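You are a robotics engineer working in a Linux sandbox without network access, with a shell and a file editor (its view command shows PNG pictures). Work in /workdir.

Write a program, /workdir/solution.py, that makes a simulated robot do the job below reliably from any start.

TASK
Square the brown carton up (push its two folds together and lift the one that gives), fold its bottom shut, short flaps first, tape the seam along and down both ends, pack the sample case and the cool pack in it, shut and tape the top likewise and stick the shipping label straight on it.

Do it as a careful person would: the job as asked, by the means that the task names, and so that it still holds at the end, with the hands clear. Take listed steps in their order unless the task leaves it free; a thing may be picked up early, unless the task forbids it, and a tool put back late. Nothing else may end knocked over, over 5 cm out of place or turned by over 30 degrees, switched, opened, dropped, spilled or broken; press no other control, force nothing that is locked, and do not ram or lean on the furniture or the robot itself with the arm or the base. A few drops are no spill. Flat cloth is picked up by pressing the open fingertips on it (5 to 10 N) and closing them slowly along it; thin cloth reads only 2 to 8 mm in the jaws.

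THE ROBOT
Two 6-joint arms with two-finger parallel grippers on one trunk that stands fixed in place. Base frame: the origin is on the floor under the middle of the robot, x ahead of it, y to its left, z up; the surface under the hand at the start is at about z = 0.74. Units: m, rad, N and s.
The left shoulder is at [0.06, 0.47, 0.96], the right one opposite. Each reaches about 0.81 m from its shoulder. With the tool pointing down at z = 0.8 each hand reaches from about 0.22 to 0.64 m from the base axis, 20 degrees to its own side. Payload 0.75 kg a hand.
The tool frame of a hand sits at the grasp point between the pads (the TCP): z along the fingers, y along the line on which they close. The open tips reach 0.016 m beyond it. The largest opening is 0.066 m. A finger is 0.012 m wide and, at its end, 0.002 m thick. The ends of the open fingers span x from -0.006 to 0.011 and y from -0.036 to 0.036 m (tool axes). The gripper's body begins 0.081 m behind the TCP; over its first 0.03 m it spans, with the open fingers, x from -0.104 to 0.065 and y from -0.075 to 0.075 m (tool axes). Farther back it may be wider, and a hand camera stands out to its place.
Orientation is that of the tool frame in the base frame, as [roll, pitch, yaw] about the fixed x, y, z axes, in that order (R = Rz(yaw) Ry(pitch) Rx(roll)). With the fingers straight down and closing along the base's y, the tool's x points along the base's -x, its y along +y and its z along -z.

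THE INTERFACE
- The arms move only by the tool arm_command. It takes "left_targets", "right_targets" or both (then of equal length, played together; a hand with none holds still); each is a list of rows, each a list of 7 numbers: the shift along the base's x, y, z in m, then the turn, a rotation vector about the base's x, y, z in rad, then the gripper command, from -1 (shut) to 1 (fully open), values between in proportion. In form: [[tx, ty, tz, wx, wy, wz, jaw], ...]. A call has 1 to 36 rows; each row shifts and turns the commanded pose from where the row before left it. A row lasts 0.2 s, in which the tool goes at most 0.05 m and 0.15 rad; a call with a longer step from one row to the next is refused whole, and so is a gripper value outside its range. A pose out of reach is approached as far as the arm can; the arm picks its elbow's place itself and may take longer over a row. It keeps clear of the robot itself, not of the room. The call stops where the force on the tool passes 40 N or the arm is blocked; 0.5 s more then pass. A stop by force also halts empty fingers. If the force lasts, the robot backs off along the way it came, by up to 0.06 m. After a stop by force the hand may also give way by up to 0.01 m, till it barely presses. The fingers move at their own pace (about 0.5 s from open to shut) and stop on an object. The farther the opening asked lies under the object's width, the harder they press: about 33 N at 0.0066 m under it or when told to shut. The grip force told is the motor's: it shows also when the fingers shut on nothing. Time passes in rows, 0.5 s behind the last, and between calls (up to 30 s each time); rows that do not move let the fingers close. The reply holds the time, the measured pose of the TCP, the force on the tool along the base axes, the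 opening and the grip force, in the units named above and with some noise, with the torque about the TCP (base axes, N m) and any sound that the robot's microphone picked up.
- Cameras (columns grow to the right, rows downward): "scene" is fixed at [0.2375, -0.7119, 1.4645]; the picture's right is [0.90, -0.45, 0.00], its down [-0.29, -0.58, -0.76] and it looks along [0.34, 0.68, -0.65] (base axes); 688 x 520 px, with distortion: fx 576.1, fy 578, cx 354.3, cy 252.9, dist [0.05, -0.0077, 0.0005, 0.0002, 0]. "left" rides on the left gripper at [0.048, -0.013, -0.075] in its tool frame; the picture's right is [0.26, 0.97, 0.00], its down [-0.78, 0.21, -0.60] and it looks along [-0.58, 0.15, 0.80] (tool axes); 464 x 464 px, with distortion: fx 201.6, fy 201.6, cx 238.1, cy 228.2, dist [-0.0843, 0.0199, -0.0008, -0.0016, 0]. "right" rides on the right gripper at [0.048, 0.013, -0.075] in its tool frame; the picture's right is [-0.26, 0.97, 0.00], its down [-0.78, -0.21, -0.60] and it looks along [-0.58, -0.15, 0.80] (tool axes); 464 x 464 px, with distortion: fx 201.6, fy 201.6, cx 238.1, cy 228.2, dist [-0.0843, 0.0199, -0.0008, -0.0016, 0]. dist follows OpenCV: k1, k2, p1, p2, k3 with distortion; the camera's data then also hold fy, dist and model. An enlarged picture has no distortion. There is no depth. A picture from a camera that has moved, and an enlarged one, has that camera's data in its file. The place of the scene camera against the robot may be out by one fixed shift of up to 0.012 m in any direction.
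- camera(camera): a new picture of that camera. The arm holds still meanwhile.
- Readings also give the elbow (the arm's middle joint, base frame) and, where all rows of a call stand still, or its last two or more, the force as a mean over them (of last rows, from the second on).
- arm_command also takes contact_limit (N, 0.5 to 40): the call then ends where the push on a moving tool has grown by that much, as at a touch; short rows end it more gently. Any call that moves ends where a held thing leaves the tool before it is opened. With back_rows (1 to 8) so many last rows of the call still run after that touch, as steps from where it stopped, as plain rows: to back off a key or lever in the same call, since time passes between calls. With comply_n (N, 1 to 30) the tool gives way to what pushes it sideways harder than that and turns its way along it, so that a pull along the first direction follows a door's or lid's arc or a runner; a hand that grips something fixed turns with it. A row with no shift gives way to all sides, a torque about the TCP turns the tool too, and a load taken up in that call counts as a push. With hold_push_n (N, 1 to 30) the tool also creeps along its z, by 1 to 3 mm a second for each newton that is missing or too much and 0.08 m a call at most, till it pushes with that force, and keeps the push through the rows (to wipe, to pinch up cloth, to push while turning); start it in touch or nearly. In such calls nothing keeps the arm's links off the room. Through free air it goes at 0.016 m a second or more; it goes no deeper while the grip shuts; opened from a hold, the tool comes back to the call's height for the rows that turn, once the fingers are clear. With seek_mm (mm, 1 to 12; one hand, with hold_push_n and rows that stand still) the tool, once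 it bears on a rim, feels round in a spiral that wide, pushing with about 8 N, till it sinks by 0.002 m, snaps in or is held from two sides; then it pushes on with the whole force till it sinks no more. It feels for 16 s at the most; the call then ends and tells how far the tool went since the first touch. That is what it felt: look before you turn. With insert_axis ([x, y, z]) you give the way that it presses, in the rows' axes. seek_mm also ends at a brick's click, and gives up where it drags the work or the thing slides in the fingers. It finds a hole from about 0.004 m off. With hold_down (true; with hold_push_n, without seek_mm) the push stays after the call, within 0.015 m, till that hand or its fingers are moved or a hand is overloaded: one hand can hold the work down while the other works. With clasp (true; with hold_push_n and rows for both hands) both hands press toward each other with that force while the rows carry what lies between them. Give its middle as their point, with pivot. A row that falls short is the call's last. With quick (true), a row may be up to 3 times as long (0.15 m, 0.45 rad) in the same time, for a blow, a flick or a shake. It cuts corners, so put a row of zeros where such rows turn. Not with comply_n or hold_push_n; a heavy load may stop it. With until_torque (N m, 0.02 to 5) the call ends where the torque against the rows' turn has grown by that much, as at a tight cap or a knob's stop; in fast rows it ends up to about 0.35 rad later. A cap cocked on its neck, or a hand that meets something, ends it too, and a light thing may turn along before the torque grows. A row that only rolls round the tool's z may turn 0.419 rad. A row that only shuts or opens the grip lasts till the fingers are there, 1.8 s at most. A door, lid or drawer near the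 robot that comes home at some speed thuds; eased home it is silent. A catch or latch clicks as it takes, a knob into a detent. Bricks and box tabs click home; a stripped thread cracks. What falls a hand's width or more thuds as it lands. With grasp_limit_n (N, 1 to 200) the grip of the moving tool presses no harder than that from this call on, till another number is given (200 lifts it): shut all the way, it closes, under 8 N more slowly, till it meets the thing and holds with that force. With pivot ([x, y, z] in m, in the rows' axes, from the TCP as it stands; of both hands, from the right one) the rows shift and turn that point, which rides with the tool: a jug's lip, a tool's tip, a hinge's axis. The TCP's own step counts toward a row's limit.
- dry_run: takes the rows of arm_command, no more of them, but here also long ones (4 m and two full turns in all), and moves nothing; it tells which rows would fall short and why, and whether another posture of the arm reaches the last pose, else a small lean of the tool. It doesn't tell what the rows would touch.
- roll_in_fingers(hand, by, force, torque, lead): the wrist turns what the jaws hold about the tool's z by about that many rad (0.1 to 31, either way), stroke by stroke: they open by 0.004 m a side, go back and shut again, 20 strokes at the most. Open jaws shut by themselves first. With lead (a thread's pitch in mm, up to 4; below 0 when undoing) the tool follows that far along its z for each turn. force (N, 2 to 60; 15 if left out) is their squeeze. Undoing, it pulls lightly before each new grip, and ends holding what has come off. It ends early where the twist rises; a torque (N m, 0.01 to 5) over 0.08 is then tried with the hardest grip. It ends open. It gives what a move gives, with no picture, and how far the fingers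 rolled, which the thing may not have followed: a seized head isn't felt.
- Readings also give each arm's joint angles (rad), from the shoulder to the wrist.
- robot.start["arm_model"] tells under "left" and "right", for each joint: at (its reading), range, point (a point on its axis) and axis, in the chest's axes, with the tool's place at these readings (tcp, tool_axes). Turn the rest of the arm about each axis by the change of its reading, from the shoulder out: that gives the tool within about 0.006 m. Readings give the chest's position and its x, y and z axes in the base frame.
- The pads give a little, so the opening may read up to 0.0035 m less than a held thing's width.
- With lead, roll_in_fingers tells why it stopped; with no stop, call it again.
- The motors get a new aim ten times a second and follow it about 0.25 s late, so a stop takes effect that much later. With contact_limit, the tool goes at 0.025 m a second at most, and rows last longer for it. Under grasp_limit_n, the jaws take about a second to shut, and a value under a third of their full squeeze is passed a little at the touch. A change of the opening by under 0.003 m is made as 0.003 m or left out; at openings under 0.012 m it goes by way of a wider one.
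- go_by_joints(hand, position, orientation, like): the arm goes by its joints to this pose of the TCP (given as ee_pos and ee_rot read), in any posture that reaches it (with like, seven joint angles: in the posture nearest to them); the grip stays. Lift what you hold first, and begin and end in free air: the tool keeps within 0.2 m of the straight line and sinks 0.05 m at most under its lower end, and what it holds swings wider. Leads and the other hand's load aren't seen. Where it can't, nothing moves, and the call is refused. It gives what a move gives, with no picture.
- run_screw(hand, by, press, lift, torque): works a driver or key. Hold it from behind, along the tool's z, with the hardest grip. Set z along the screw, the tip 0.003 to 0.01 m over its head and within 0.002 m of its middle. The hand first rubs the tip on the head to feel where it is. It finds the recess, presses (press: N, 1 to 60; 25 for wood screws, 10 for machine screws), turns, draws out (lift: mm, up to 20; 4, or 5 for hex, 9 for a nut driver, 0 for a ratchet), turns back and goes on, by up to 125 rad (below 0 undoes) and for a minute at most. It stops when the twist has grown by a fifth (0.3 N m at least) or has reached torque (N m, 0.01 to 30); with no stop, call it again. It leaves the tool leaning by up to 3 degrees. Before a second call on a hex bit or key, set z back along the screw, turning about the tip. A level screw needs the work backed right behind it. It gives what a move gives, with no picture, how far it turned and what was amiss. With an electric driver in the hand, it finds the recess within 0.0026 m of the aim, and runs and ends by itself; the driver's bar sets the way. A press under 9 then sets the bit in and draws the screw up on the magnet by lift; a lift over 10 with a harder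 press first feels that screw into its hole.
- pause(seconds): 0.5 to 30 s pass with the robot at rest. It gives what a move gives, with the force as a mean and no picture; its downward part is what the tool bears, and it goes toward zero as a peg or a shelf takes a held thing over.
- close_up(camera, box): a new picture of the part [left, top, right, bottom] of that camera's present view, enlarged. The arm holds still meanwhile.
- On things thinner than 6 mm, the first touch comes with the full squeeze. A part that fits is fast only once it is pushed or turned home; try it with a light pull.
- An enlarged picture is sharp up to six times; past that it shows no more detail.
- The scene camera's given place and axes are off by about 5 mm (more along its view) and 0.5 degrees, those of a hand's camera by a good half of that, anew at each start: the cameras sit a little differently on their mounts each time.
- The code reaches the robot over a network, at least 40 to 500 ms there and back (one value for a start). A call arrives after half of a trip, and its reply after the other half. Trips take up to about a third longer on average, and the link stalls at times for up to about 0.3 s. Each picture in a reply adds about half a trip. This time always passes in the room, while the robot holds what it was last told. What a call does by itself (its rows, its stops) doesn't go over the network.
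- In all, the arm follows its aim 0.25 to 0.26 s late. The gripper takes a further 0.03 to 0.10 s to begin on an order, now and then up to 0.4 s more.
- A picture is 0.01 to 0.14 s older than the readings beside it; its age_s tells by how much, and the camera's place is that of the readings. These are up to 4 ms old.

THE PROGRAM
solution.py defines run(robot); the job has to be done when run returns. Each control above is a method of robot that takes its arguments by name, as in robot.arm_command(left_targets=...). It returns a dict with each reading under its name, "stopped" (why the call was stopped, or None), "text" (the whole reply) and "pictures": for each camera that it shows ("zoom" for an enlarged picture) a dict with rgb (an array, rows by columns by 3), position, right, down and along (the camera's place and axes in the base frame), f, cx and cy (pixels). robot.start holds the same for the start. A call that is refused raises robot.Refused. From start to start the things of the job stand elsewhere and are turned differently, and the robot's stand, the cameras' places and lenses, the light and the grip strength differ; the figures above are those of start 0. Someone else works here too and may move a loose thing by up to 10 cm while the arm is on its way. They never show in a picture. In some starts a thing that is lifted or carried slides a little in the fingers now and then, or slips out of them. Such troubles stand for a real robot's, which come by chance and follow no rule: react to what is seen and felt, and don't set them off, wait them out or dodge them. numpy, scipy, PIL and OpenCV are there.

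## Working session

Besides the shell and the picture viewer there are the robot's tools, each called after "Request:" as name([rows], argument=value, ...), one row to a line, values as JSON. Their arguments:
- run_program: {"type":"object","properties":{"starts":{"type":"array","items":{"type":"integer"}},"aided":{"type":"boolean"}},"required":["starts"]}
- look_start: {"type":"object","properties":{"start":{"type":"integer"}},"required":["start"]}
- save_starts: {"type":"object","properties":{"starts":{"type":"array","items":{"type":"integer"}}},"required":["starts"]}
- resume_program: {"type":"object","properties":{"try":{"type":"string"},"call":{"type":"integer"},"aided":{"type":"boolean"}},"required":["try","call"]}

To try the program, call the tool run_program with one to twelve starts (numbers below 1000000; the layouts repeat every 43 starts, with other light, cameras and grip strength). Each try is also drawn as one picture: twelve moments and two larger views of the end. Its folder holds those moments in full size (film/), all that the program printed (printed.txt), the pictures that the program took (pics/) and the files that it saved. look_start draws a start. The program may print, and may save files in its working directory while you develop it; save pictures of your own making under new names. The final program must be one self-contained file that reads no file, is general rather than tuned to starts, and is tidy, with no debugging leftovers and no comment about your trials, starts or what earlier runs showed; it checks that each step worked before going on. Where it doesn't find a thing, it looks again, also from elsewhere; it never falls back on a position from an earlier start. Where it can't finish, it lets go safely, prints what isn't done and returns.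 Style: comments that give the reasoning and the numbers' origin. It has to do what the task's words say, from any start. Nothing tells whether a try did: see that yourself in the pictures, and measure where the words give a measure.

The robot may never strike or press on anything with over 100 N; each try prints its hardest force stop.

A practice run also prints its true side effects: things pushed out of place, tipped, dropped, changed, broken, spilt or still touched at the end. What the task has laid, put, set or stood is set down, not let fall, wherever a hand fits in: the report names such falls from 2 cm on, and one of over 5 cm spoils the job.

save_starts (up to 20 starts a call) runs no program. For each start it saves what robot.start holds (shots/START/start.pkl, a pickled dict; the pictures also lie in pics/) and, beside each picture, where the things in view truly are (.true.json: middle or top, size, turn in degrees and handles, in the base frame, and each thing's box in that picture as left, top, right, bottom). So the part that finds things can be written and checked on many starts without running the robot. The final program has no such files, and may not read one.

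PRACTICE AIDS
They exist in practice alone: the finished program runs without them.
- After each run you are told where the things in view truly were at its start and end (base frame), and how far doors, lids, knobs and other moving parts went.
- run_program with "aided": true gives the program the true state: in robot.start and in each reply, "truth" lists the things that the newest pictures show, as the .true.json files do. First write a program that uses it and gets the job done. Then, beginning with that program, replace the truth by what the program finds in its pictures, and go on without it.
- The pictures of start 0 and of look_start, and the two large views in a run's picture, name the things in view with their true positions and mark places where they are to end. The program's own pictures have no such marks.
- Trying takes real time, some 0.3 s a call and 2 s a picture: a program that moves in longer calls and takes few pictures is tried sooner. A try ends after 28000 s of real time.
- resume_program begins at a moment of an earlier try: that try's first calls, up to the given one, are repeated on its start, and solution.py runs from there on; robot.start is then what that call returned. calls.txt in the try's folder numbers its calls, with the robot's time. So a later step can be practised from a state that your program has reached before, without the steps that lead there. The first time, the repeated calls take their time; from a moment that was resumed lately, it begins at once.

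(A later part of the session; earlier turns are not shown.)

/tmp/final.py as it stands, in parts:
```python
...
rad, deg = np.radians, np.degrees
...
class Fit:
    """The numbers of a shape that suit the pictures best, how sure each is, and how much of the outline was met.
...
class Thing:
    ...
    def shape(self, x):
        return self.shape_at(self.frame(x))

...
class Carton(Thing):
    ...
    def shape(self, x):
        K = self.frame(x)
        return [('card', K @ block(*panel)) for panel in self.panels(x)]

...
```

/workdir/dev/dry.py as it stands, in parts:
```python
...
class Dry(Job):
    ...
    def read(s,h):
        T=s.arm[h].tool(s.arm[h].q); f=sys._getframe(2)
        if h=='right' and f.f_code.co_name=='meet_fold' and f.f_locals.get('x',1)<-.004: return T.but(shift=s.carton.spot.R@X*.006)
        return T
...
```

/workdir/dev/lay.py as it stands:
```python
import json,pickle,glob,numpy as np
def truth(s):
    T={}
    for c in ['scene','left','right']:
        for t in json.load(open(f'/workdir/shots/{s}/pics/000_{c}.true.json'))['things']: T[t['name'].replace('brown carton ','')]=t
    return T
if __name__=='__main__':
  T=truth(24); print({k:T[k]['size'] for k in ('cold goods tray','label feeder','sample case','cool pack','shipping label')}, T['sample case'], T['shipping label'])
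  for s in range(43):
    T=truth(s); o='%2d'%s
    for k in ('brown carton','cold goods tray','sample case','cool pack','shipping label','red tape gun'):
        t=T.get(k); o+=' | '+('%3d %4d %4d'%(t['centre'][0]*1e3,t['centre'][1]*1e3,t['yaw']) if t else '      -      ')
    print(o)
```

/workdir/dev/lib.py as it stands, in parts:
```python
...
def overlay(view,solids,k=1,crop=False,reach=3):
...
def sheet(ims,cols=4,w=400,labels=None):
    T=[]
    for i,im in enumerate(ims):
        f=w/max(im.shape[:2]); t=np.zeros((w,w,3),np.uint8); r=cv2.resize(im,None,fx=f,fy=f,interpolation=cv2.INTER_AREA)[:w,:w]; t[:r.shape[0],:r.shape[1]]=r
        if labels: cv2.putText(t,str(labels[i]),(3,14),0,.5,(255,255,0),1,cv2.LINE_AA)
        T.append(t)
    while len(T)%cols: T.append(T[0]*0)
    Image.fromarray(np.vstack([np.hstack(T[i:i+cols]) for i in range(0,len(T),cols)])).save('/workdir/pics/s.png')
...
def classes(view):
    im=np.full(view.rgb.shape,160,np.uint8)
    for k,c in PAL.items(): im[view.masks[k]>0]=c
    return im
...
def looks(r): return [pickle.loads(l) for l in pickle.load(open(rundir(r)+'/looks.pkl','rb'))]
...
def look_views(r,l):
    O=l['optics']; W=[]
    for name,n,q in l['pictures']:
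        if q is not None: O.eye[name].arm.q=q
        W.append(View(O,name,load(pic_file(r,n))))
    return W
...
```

View /workdir/pics/s.png

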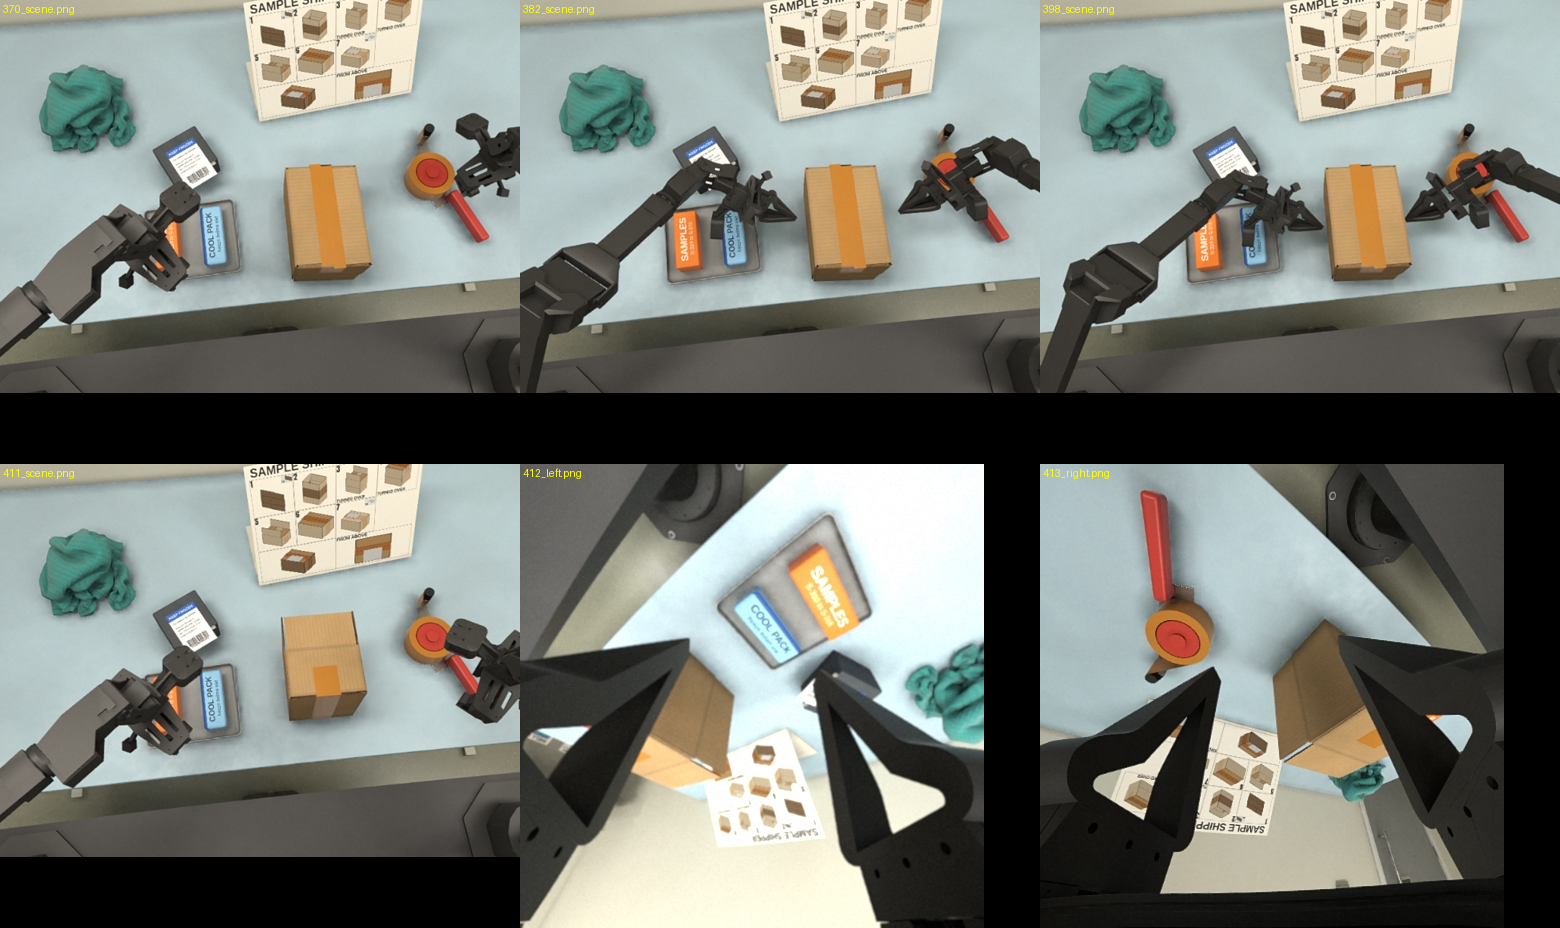

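```bash
cd /workdir && cat src/30_vision.py | sed -n 1,200p; sed -n 70,140p dev/lib.py
```

```text
# ---------------------------------------------------------------- seeing
# A thing is a list of convex solids, each (colour, corners), built from a few numbers. It is measured by
# moving those numbers until the solids' outline lies on the edges of that colour in all pictures at once.

# For each colour, the mix of R, G and B in which its edges stand out. With the table taken as white, the
# differences are blind to shadows on the table.
CONTRAST = dict(card=(1, 0, -1), orange=(1, 0, -1), blue=(-1, 0, 1), red=(1, -2, 1), roll=(1, 0, -1),
                white=(1, 1, 1), black=(-1, -1, -1))
# How far (m, rad) the cameras may be from where they are told to be. A hand: as in Arm.fault; the wrist joints
# are off by degrees. The scene camera: a shift and a turn. On top of that, from one picture to the next: SLIP.
FAULT = dict(hand=np.r_[rad([1.3, 0.5, 0.5, 2.5, 2.5, 3]), [0.007] * 3, [0.0015] * 3, [rad(0.4)] * 3],
             scene=np.repeat([0.01, rad(0.6)], 3))
SLIP = dict(hand=np.repeat([0.001, rad(0.25)], 3), scene=np.repeat([0.0005, rad(0.03)], 3))
SAMPLE_STEP = 5         # px between the samples along an outline
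EDGE_NOISE = 1.0        # px; more than a single edge's, as neighbouring samples err together


def given_pose(picture):
    return Pose(picture['position'], np.column_stack([picture[k] for k in ('right', 'down', 'along')]))


class Eye:
    """A camera: what carries it, its place on that, and the colour that the table has in its pictures."""

    def __init__(self, name, part, arm=None, told=nudged(np.zeros(6))):
        self.name, self.part, self.arm, self.kind = name, part, arm, 'hand' if arm else 'scene'
        self.told = self.mount = told
        self.white = None


class Optics:
    """The three cameras, and all that is known of their faults: one vector with its covariance."""

    def __init__(self, arms, told):
        self.eye = {h: Eye(h, slice(15 * i, 15 * i + 15), arms[h], told[h]) for i, h in enumerate(HANDS)}
        self.eye['scene'] = Eye('scene', slice(30, 36))
        self.fault = np.zeros(36)
        self.unknown = np.diag(np.concatenate([FAULT[e.kind] for e in self.eye.values()]) ** 2)
        # The faults are such that a hand pointing down over the table is within some millimetres of its reading.
        rows = []
        for h, arm in arms.items():
            q = arm.solve(Pose(V(0.4, 0.15 * arm.side, 0.85), frame(-Z, x=-X)))
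            rows.append(np.zeros((3, 36)))
            rows[-1][:, self.eye[h].part] = V(*[arm.tool(q, d).p - arm.tool(q).p for d in 1e-5 * np.eye(15)]).T / 1e-5
        J = np.vstack(rows) / 0.004
        self.covariance = self.unknown = np.linalg.inv(np.linalg.inv(self.unknown) + J.T @ J)

    def forget(self):
        self.covariance = self.unknown
        self.adopt(np.zeros(36))

    def learn(self, fit):
        """Keep what a fit has shown. A little is forgotten each time, as the faults also depend on the posture."""
        self.covariance = fit.covariance + 0.002 * self.unknown
        self.adopt(fit.fault)

    def adopt(self, fault):
        self.fault = fault
        for eye in self.eye.values():
            if eye.arm:
                arm = eye.arm
                arm.fault = self.fault[eye.part]
                arm.goal = arm.tool(arm.q).but(jaw=arm.goal.jaw, push=arm.goal.push)


class View:
    """One picture, without distortion and sorted into colours."""

    def __init__(self, optics, name, picture):
        self.optics, self.eye = optics, optics.eye[name]
        self.raw = given_pose(picture) @ self.eye.told.inv()
        self.q = self.eye.arm.unchain(self.raw, self.eye.arm.q) if self.eye.arm else None
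        self.f, self.c = V(picture['f'], picture.get('fy', picture['f'])), V(picture['cx'], picture['cy'])
        rgb = np.asarray(picture['rgb'], np.uint8)
        if 'dist' in picture:
            K = V((self.f[0], 0, self.c[0]), (0, self.f[1], self.c[1]), (0, 0, 1))
            rgb = cv2.undistort(rgb, K, V(*picture['dist']))
        self.size = V(*rgb.shape[1::-1])
        self.place()
        if self.eye.white is None:
            self.eye.white = self.table_colour(rgb)
        self.rgb = ((rgb + 1.0) / self.eye.white).astype(np.float32)
        self.masks = self.sort_colours()

    def carried(self, fault):
        return self.eye.arm.tool(self.q, fault) if self.eye.arm else self.raw @ nudged(fault)

    def place(self, fault=None, slip=np.zeros(6)):
        self.carrier = self.carried((self.optics.fault if fault is None else fault)[self.eye.part]) @ nudged(slip)
        self.camera = self.carrier @ self.eye.mount

    def sway(self):
        """How each fault shifts and turns what carries the camera, in its own axes."""
        fault, sway = self.optics.fault[self.eye.part], np.zeros((6, 36))
        back = self.carried(fault).inv()
        moved = [back @ self.carried(fault + d) for d in 1e-4 * np.eye(len(fault))]
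        sway[:, self.eye.part] = V(*[np.r_[m.p, rotvec(m.R)] for m in moved]).T / 1e-4
        return sway

    def project(self, points):
        d = (points - self.camera.p) @ self.camera.R
        return self.c + self.f * d[..., :2] / np.maximum(d[..., 2:], 0.02), d[..., 2]

    def sees(self, uv, depth, border=3):
        return (depth > 0.03) & (uv > border).all(-1) & (uv < self.size - 1 - border).all(-1)

    def on_level(self, uv, z):
        d = np.concatenate([(uv - self.c) / self.f, np.ones(uv.shape[:-1] + (1,))], -1) @ self.camera.R.T
        return self.camera.p + d * (z - self.camera.p[2]) / np.minimum(d[..., 2:], -0.05)

    def table_colour(self, rgb):
        """The commonest pale colour where the table must be."""
        x, y = np.meshgrid(np.arange(0.27, 0.75, 0.008), np.arange(-0.5, 0.6, 0.008))
        uv, depth = self.project(np.column_stack([x.ravel(), y.ravel(), np.full(x.size, TABLE)]))
        u, v = uv[self.sees(uv, depth)].astype(int).T
        p = cv2.blur(rgb, (5, 5))[v, u] + 1.0
        tint = np.log(p[:, ::2] / p[:, 1:2])
        pale = (p[:, 1] > 80) & (np.abs(tint - (-0.11, -0.03)) < 0.23).all(1)
        if pale.sum() < 100:
            raise Trouble('the %s camera does not see the table' % self.eye.name)
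        p, tint = p[pale], tint[pale]
        near = np.linalg.norm(tint[::10, None] - tint, axis=2) < 0.03
        return np.median(p[near[(near @ p[:, 1]).argmax()]], 0)

    def sort_colours(self):
        """Tints are log(R/G) and log(B/G): card (0.33, -0.43), tape (0.5, -0.9), sample case (0.75, -1.0),
        gun (1.1, -0.2), cool pack (-0.2, 0.15), label (0.12, -0.1); the robot is dark and nearly grey."""
        R, G, B = cv2.split(cv2.GaussianBlur(self.rgb, (0, 0), 0.8) + 0.01)
        r, b, top = np.log(R / G), np.log(B / G), np.maximum(np.maximum(R, G), B)
        warm = (r - b > 0.52) & (R - B > 0.07)
        red = (r > 0.25) & (r + b > 0.28) & (R > 0.1)
        orange = warm & ~red & (r > 0.59 - np.maximum(0, b + 0.75) * 0.35)
        card = warm & ~red & ~orange & (r > 0.2)
        masks = dict(card=card, orange=orange, red=red, roll=red | warm & (r - b > 0.98),
                     blue=(b - r > 0.17) & (b > 0.03) & (top > 0.2), white=(top > 0.85) & (r > 0.05) & ~warm,
                     black=(top < 0.36) & ~warm, dim=(top < 0.5) & ~warm)
        for colour, mask in masks.items():
            square = np.ones((7, 7) if colour == 'dim' else (3, 3), np.uint8)       # blurred edges look dim too
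            mask = cv2.morphologyEx(cv2.morphologyEx(mask.astype(np.uint8), cv2.MORPH_OPEN, square), cv2.MORPH_CLOSE, square)
            if colour in ('orange', 'blue', 'white'):       # these have print on them
                cv2.drawContours(mask, cv2.findContours(mask, cv2.RETR_EXTERNAL, cv2.CHAIN_APPROX_SIMPLE)[0], -1, 1, -1)
            masks[colour] = mask
        return masks

    def blank(self, solids):
        """Take these solids for part of the robot, whatever colour they reflect."""
        cover = cv2.dilate(sum(self.draw(solids).values()), np.ones((13, 13), np.uint8))
        self.masks = {colour: mask | cover if colour == 'dim' else mask & ~cover for colour, mask in self.masks.items()}

    def hidden(self, colour):
        """Where the robot may be in the way. White and black things are told by brightness alone."""
        return self.masks['dim'] * (colour not in ('white', 'black')) & ~self.masks[colour]

    def draw(self, solids, scale=1.0):
        """For each colour, the part of the picture that the solids cover."""
        covers = {}
        for colour, corners in solids:
            cover = covers.setdefault(colour, np.zeros((self.size[::-1] * scale).astype(int), np.uint8))
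            uv, depth = self.project(corners)
            if depth.max() > 0.03:
                cv2.fillConvexPoly(cover, cv2.convexHull((uv * scale * 8).astype(np.int32)), 1, shift=3)
        return covers

    def outline(self, solids):
        """Samples of the outline: their colours, the weights of the corners that they lie between, their places
        in the picture and the way out."""
        corners = np.vstack([c for _, c in solids])
        at, _ = self.project(corners)
        first, hulls, samples = 0, [], []
        for colour, own in solids:
            i = first + cv2.convexHull(at[first:first + len(own)].astype(np.float32), returnPoints=False)[:, 0]
            j = np.roll(i, -1)
            lengths = np.linalg.norm(at[j] - at[i], axis=1)
            normals = (at[j] - at[i])[:, ::-1] * (1, -1) / (lengths[:, None] + 1e-9)
            hulls.append((colour, normals, (normals * at[i]).sum(1)))
            for a, b, normal, count in zip(i, j, normals, np.minimum(80, lengths / SAMPLE_STEP + 0.5).astype(int)):
                samples += [(len(hulls) - 1, a, b, (k + 0.5) / count, *normal) for k in range(count)]
            first += len(own)
        samples = V(*samples).reshape(-1, 6)
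        (owner, a, b), share, out = samples[:, :3].astype(int).T, samples[:, 3], samples[:, 4:]
        colours = np.array([colour for colour, _ in solids])[owner]
        weights = np.eye(first)[a] * (1 - share[:, None]) + np.eye(first)[b] * share[:, None]
        uv, depth = self.project(weights @ corners)
        keep = self.sees(uv, depth, 5)
        for colour, normals, limits in hulls:
            for beyond in (0.1, 3):
                keep &= (colours != colour) | ((uv + beyond * out) @ normals.T > limits).any(1)
        return colours[keep], weights[keep], uv[keep], out[keep]

    def edges(self, colour, uv, out, reach):
        """How far outward of each sample the colour ends (nan: nowhere near), and which samples can be judged."""
        t = np.arange(-reach - 3, reach + 4)
        line = uv[:, None] + t[:, None] * out[:, None]
        inside, hidden = sample(self.masks[colour], line) > 0, sample(self.hidden(colour), line, 1) > 0
        ends = inside[:, 2:-4] & inside[:, 3:-3] & ~inside[:, 4:-2] & ~inside[:, 6:] & ~hidden[:, 5:-1] & ~hidden[:, 6:]
        cost = np.where(ends, np.abs(t[3:-3] + 0.5), np.inf)
        rough = t[3:-3][cost.argmin(1)] + 0.5
        # To a fraction of a pixel: the middle of the contrast's fall.
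        s = np.arange(-3.5, 4)
        line = uv[:, None] + (rough[:, None] + s)[..., None] * out[:, None]
    for k,v in list(globals().items()):
        if isinstance(v,type): setattr(m,k,v)
register()
def rundir(r): return glob.glob('/workdir/runs/'+r+'*')[0]
def looks(r): return [pickle.loads(l) for l in pickle.load(open(rundir(r)+'/looks.pkl','rb'))]
def hist(r): return pickle.load(open(rundir(r)+'/hist.pkl','rb'))
def state(r,i): return pickle.loads(pickle.load(open(rundir(r)+'/states.pkl','rb'))[i])
def pic_file(r,n):
    """file of the picture taken by call n"""
    F=[f for f in sorted(glob.glob(rundir(r)+'/pics/*.png'),key=lambda f:int(f.split('/')[-1].split('_')[0])) if '/000_' not in f]
    N=[m for m,name,k,_ in hist(r) if name in('camera','close_up')]
    return F[len(F)-len(N)+N.index(n)]
def look_views(r,l):
    O=l['optics']; W=[]
    for name,n,q in l['pictures']:
        if q is not None: O.eye[name].arm.q=q
        W.append(View(O,name,load(pic_file(r,n))))
    return W
def job(r,i):
    b=Job.__new__(Job); b.__dict__.update(state(r,i)); b.fixtures=ROOM+b.fixtures[-1:]; return b
```

```bash
cd /workdir && sed -n 200,316p src/30_vision.py; cat > /tmp/a.py <<'E'
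exec(open('/workdir/dev/lib.py').read())
r='110_start3103'; L=looks(r)
print([ (i,l.keys()) for i,l in enumerate(L)][-1])
S=[l for l in L if l['pictures'][0][1] in range(345,380)]
ims=[];lab=[]
for l in [S[0],S[-1]]:
    W=look_views(r,l)
    for w in W:
        ims.append(np.vstack([classes(w)])); lab.append(l['pictures'][0][1])
sheet(ims,3,520,lab)
E
python3 /tmp/a.py
```

```text
        line = uv[:, None] + (rough[:, None] + s)[..., None] * out[:, None]
        fall = np.maximum(0, -np.diff(sample(self.rgb, line, smooth=True) @ V(*CONTRAST[colour]), axis=1)) ** 2 + 1e-12
        offset = np.where(ends.any(1), rough + fall @ (s[1:] - 0.5) / fall.sum(1), np.nan)
        behind = sum(sample(self.masks[c], uv - 3 * out) for c in ('card', 'orange', 'blue') if c != colour) * ~inside[:, reach]
        return offset, ~hidden[:, reach:reach + 7].any(1) & (behind == 0)


def table_edge(views):
    """The x at which the table begins; its edge runs across in front of the robot."""
    xs, ys = np.arange(0.17, 0.4, 0.002), np.arange(-0.45, 0.3, 0.005)
    points = np.stack([*np.meshgrid(xs, ys, indexing='ij'), np.full((len(xs), len(ys)), TABLE)], -1)
    count = 0
    for view in views:
        uv, depth = view.project(points)
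        R, G, B = np.log(sample(view.rgb, uv, smooth=True) + 0.01).transpose(2, 0, 1)
        count = count + (view.sees(uv, depth) & (G > -0.5) & (np.abs(R - G) < 0.08) & (np.abs(B - G) < 0.08)).sum(1)
    rise = [count[k:k + 6].sum() - 2 * count[k - 6:k].sum() for k in range(6, len(xs) - 6)]
    return xs[6 + int(np.argmax(rise))]


def sample(image, uv, beyond=0, smooth=False):
    flat = uv.reshape(-1, 1, 2).astype(np.float32)
    if not len(flat):
        return np.zeros(uv.shape[:-1] + image.shape[2:])
    parts = [cv2.remap(image, flat[k:k + 30000], None, cv2.INTER_LINEAR if smooth else cv2.INTER_NEAREST, borderValue=beyond)
             for k in range(0, len(flat), 30000)]
    return np.concatenate(parts).reshape(uv.shape[:-1] + image.shape[2:])


class Fit:
    """The numbers of a shape that suit the pictures best, how sure each is, and how much of the outline was met.
    The cameras' faults and slips are solved for as well, unless the shape is fixed to the hand that looks."""

    def __init__(self, shape, guess, spread, views, reaches=(20, 12, 8, 5, 3, 3), in_hand=False):
        optics, n = views[0].optics, len(guess)
        start = np.r_[guess, optics.fault, np.zeros(6 * len(views))]
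        prior = np.linalg.inv(block_diag(np.diag(V(*spread) ** 2), optics.covariance,
                                         *[np.diag(SLIP[view.eye.kind] ** 2) for view in views]))
        sways = [np.hstack([view.sway(), np.eye(6 * len(views))[6 * i:6 * i + 6]]) * (not in_hand) for i, view in enumerate(views)]
        state = start
        for reach in reaches:
            for view, slip in zip(views, state[n + 36:].reshape(-1, 6)):
                view.place(state[n:n + 36], slip)
            J, offsets, judged = self.measure(shape, state[:n], views, sways, reach)
            J, e, step = J[np.isfinite(offsets)], offsets[np.isfinite(offsets)], 0 * state
            # Edges that belong to something else lose their weight round by round.
            for scale in (reach, reach / 2, reach / 4):
                w = 1 / (1 + ((e - J @ step) / scale) ** 2) / max(EDGE_NOISE, reach / 2) ** 2
                normal = prior + J.T @ (w[:, None] * J)
                step = np.linalg.solve(normal, J.T @ (w * e) - prior @ (state - start))
            state = state + step
        covariance = np.linalg.inv(normal)
        self.x, self.spread = state[:n], np.sqrt(np.diag(covariance)[:n])
        self.fault, self.covariance = state[n:n + 36], covariance[n:n + 36, n:n + 36]
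        self.met = int((np.abs(np.nan_to_num(offsets, nan=9))[judged] < 2.5).sum())
        self.share = self.met / max(1, judged.sum())

    @staticmethod
    def measure(shape, x, views, sways, reach):
        """The edges' offsets from the outline, and how the outline moves with each unknown."""
        solids = shape(x)
        corners = np.vstack([c for _, c in solids])
        moves = [(np.vstack([c for _, c in shape(x + d)]) - corners) / 1e-4 for d in 1e-4 * np.eye(len(x))]
        Js, offsets, judged = [np.zeros((0, len(x) + sways[0].shape[1]))], [np.zeros(0)], [np.zeros(0, bool)]
        for view, sway in zip(views, sways):
            colours, weights, uv, out = view.outline(solids)
            camera, carrier, points = view.camera, view.carrier, weights @ corners
            depth = (points - camera.p) @ camera.R[:, 2]
            slope = np.column_stack([out * view.f, -(out * (uv - view.c)).sum(1)]) / depth[:, None] @ camera.R.T
            J = np.column_stack([(slope * (weights @ move)).sum(1) for move in moves]
                                + [-np.hstack([slope @ carrier.R, np.cross(points - carrier.p, slope) @ carrier.R]) @ sway])
            for colour in sorted(set(colours)):
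                mine = colours == colour
                offset, plain = view.edges(colour, uv[mine], out[mine], reach)
                Js.append(J[mine])
                offsets.append(offset)
                judged.append(plain)
        return np.vstack(Js), np.concatenate(offsets), np.concatenate(judged)


def search(shape, guess, views, yaws):
    """A rough place from nothing: the shape is tried on every patch of its colour, at each of the yaws, and the
    best tries are shifted and turned until they cover the most of that colour and the least of anything else."""
    solids, gains, tries = shape(V(*guess)), [], []
    colour = solids[0][0]
    for view in views:
        view.place()
        size = tuple((view.size / 4).astype(int))
        gains.append({c: cv2.resize(2.0 * view.masks[c] + view.hidden(c) - 1, size, interpolation=cv2.INTER_AREA)
                      for c in {c for c, _ in solids}})
        _, _, stats, centres = cv2.connectedComponentsWithStats(view.masks[colour])
        for k in 1 + np.argsort(-stats[1:, 4])[:3]:
            for yaw in yaws:
                middles = [p.mean(0) for c, p in shape(V(0, 0, yaw, *guess[3:])) if c == colour]
                for middle in middles if len(middles) < 3 else [np.mean(middles, 0)]:
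                    x, y, _ = view.on_level(centres[k], middle[2]) - middle
                    if stats[k, 4] > 60 and 0.1 < x < 0.9 and abs(y) < 0.8:
                        tries.append(V(x, y, yaw, *guess[3:]))

    def gain(x):
        solids = shape(x)
        return sum(g[c][cover > 0].sum() for view, g in zip(views, gains) for c, cover in view.draw(solids, 0.25).items())

    def climb(x):
        best = gain(x)
        for step in (0.04, 0.02, 0.01, 0.005):
            moves = [s * d for d in np.eye(len(x))[:3] * V(step, step, 6 * step)[:, None] for s in (1, -1)]
            for _ in range(8):
                value, k = max((gain(x + d), k) for k, d in enumerate(moves))
                if value <= best:
                    break
                best, x = value, x + moves[k]
        return best, x

    return [x for _, x in sorted(map(climb, sorted(tries, key=gain)[-3:]), key=lambda t: -t[0])]


(129, dict_keys(['n', 'ok', 'thing', 'fit', 'pictures', 'optics', 'T']))
```

View /workdir/pics/s.png

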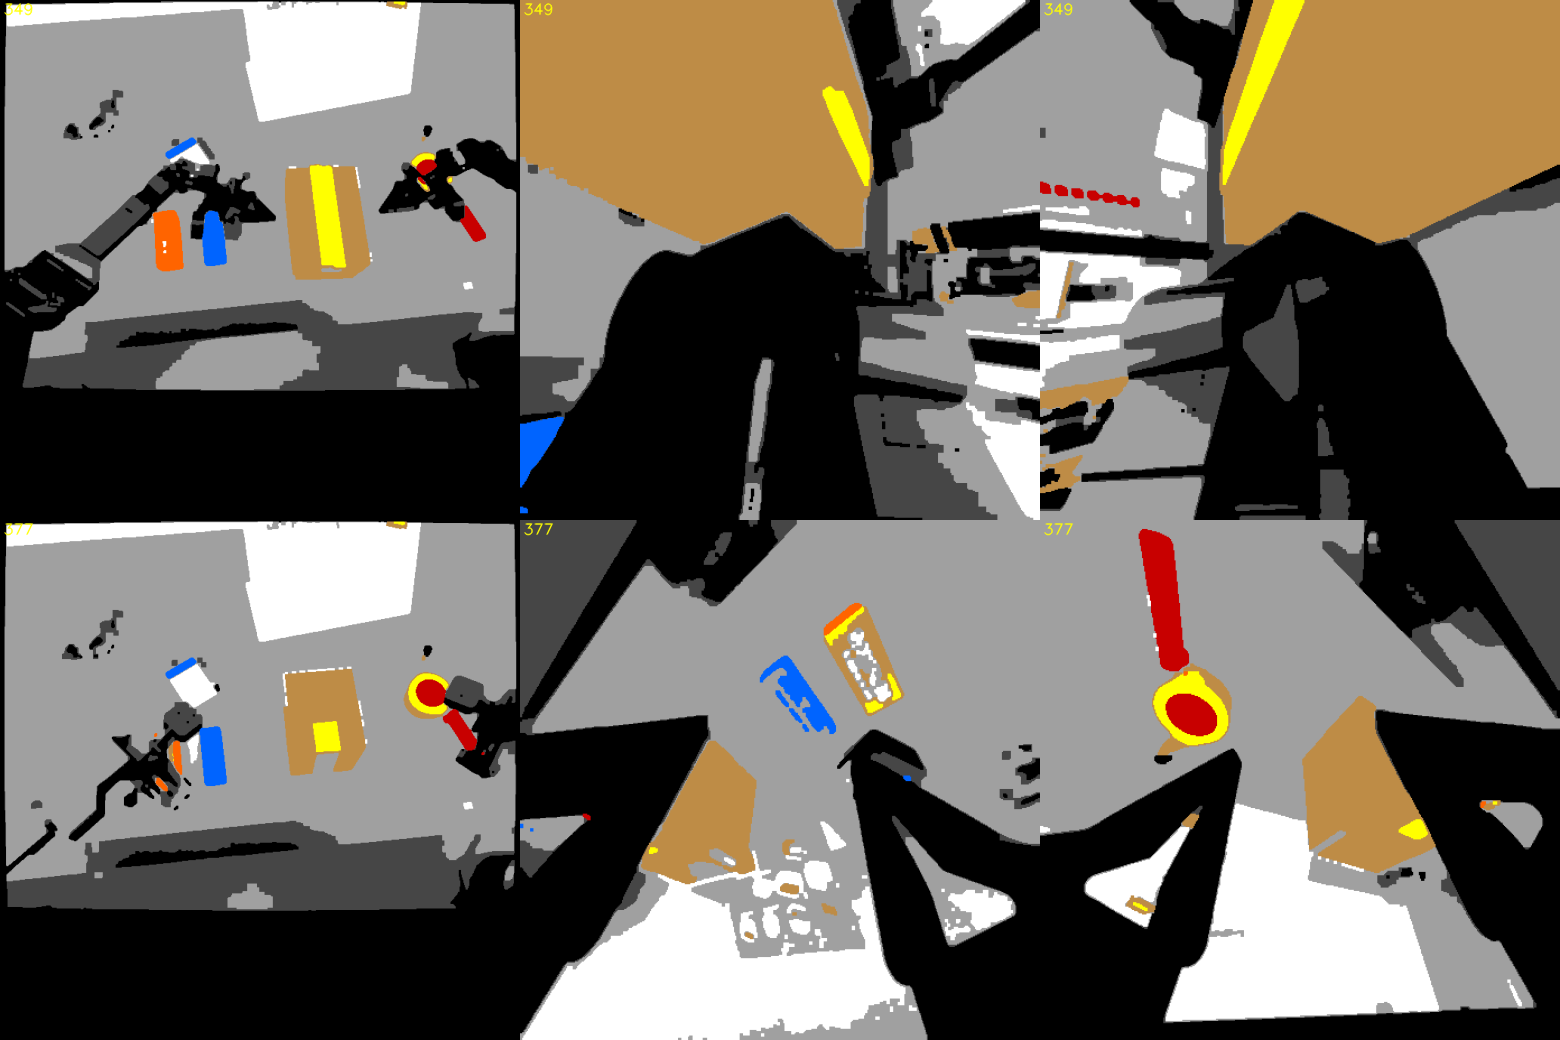

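```bash
cd /workdir && cat > /tmp/a.py <<'E'
exec(open('/workdir/dev/lib.py').read())
r='110_start3103'; L=looks(r)
S=[l for l in L if l['pictures'][0][1] in range(345,390)]
ims=[];lab=[]
for l in [S[2],S[4],S[5]]:
    W=look_views(r,l); t=l['thing']
    print(l['n'],t.stance,t.x[:2],deg(t.x[2:]),deg(t.loose[2:]))
    f=Fit(t.shape,t.x,t.loose,W); print(f.share,f.met,f.x[:2],deg(f.x[2:]))
    for w in (W[:3] if len(W)==3 else [W[0],W[3],W[4]]):
        ims.append(overlay(w,t.shape(f.x),2,True)); lab.append(l['n'])
print({k:v for k,v in l['T'].items() if 'carton' in k or 'flap' in k or 'wall' in k})
sheet(ims,3,480,lab)
E
python3 /tmp/a.py
```

```text
363 legs [ 0.39 -0.13] [-1.44 87.67 90.   90.   89.93 90.    0.63 -0.4   1.99  0.42] [8.59 1.   0.5  0.5  0.5  0.5  2.   2.   2.   2.  ]
0.785234899328859 117 [ 0.39 -0.13] [-1.45 87.72 90.   90.   89.9  90.    0.56 -0.4   1.91  0.42]
379 end [ 0.39 -0.13] [ 0.   87.67 90.   90.   89.93 90.    0.63 -0.4   1.99  0.42] [8.59 1.   0.5  0.5  0.5  0.5  2.   2.   2.   2.  ]
0.6911764705882353 141 [ 0.4  -0.13] [-0.26 87.47 90.   90.   89.94 89.98  0.87  0.21  3.37  2.06]
389 legs [ 0.39 -0.13] [-1.44 87.67 90.   90.   89.93 90.    0.63 -0.4   1.99  0.42] [8.59 1.   0.5  0.5  0.5  0.5  2.   2.   2.   2.  ]
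0.3135245901639344 153 [ 0.42 -0.13] [-0.54 88.23 90.   90.   89.93 90.01  0.63 -0.15  1.5  -0.51]
{'brown carton': {'name': 'brown carton', 'centre': [0.394, -0.204, 0.849], 'size': [0.21, 0.101, 0.004], 'yaw': 89.0, 'tilt': 93, 'foot_top_z': [0.744, 0.954]}, 'back wall': {'name': 'brown carton back wall', 'centre': [0.397, -0.055, 0.848], 'moves': 'turns', 'axis': [-1.0, 0.01, 0.0], 'pivot': [0.397, -0.052, 0.953], 'now': 92.6, 'shut_open': [90.0, 0.0]}, 'back bottom flap': {'name': 'brown carton back bottom flap', 'centre': [0.346, -0.091, 0.85], 'handles': [[0.345, -0.118, 0.885]], 'moves': 'turns', 'axis': [0.0, 0.05, 1.0], 'pivot': [0.346, -0.054, 0.848], 'now': 90.3, 'shut_open': [90.0, 0.0]}, 'back top flap': {'name': 'brown carton back top flap', 'centre': [0.484, -0.057, 0.848], 'handles': [[0.513, -0.058, 0.848]], 'moves': 'turns', 'axis': [0.0, -0.05, -1.0], 'pivot': [0.447, -0.056, 0.848], 'now': 0.9, 'shut_open': [90.0, 0.0]}, 'left wall': {'name': 'brown carton left wall', 'centre': [0.395, -0.134, 0.742], 'moves': 'turns', 'axis': [-1.0, 0.01, 0.0], 'pivot': [0.396, -0.061, 0.743], 'now': 87.4, 'shut_open': [90.0, 0.0]}, 'front bottom flap': {'name': 'brown carton front bottom flap', 'centre': [0.344, -0.166, 0.847], 'handles': [[0.345, -0.139, 0.812]], 'moves': 'turns', 'axis': [0.0, -0.05, -1.0], 'pivot': [0.344, -0.203, 0.849], 'now': 90.3, 'shut_open': [90.0, 0.0]}, 'front top flap': {'name': 'brown carton front top flap', 'centre': [0.482, -0.205, 0.849], 'handles': [[0.511, -0.205, 0.849]], 'moves': 'turns', 'axis': [0.0, 0.05, 1.0], 'pivot': [0.445, -0.204, 0.849], 'now': 0.2, 'shut_open': [90.0, 0.0]}, 'left bottom flap': {'name': 'brown carton left bottom flap', 'centre': [0.35, -0.133, 0.779], 'handles': [[0.351, -0.11, 0.807]], 'moves': 'turns',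 'axis': [0.01, 1.0, 0.0], 'pivot': [0.349, -0.133, 0.742], 'now': 91.8, 'shut_open': [90.0, 0.0]}, 'left top flap': {'name': 'brown carton left top flap', 'centre': [0.479, -0.135, 0.742], 'handles': [[0.508, -0.135, 0.742]], 'moves': 'turns', 'axis': [-0.01, -1.0, 0.0], 'pivot': [0.442, -0.135, 0.742], 'now': 0.6, 'shut_open': [90.0, 0.0]}, 'right wall': {'name': 'brown carton right wall', 'centre': [0.396, -0.124, 0.955], 'moves': 'turns', 'axis': [-1.0, 0.01, 0.0], 'pivot': [0.395, -0.197, 0.953], 'now': 87.4, 'shut_open': [90.0, 0.0]}, 'right bottom flap': {'name': 'brown carton right bottom flap', 'centre': [0.349, -0.124, 0.918], 'handles': [[0.349, -0.147, 0.89]], 'moves': 'turns', 'axis': [-0.01, -1.0, 0.0], 'pivot': [0.349, -0.124, 0.955], 'now': 90.3, 'shut_open': [90.0, 0.0]}, 'right top flap': {'name': 'brown carton right top flap', 'centre': [0.479, -0.126, 0.955], 'handles': [[0.508, -0.126, 0.955]], 'moves': 'turns', 'axis': [0.01, 1.0, 0.0], 'pivot': [0.442, -0.125, 0.955], 'now': 0.0, 'shut_open': [90.0, 0.0]}, 'carton leaflet': {'name': 'carton leaflet', 'centre': [0.831, -0.22, 0.873], 'size': [0.42, 0.193, 0.265], 'yaw': -84.0, 'tilt': 0, 'foot_top_z': [0.74, 1.005]}}
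```

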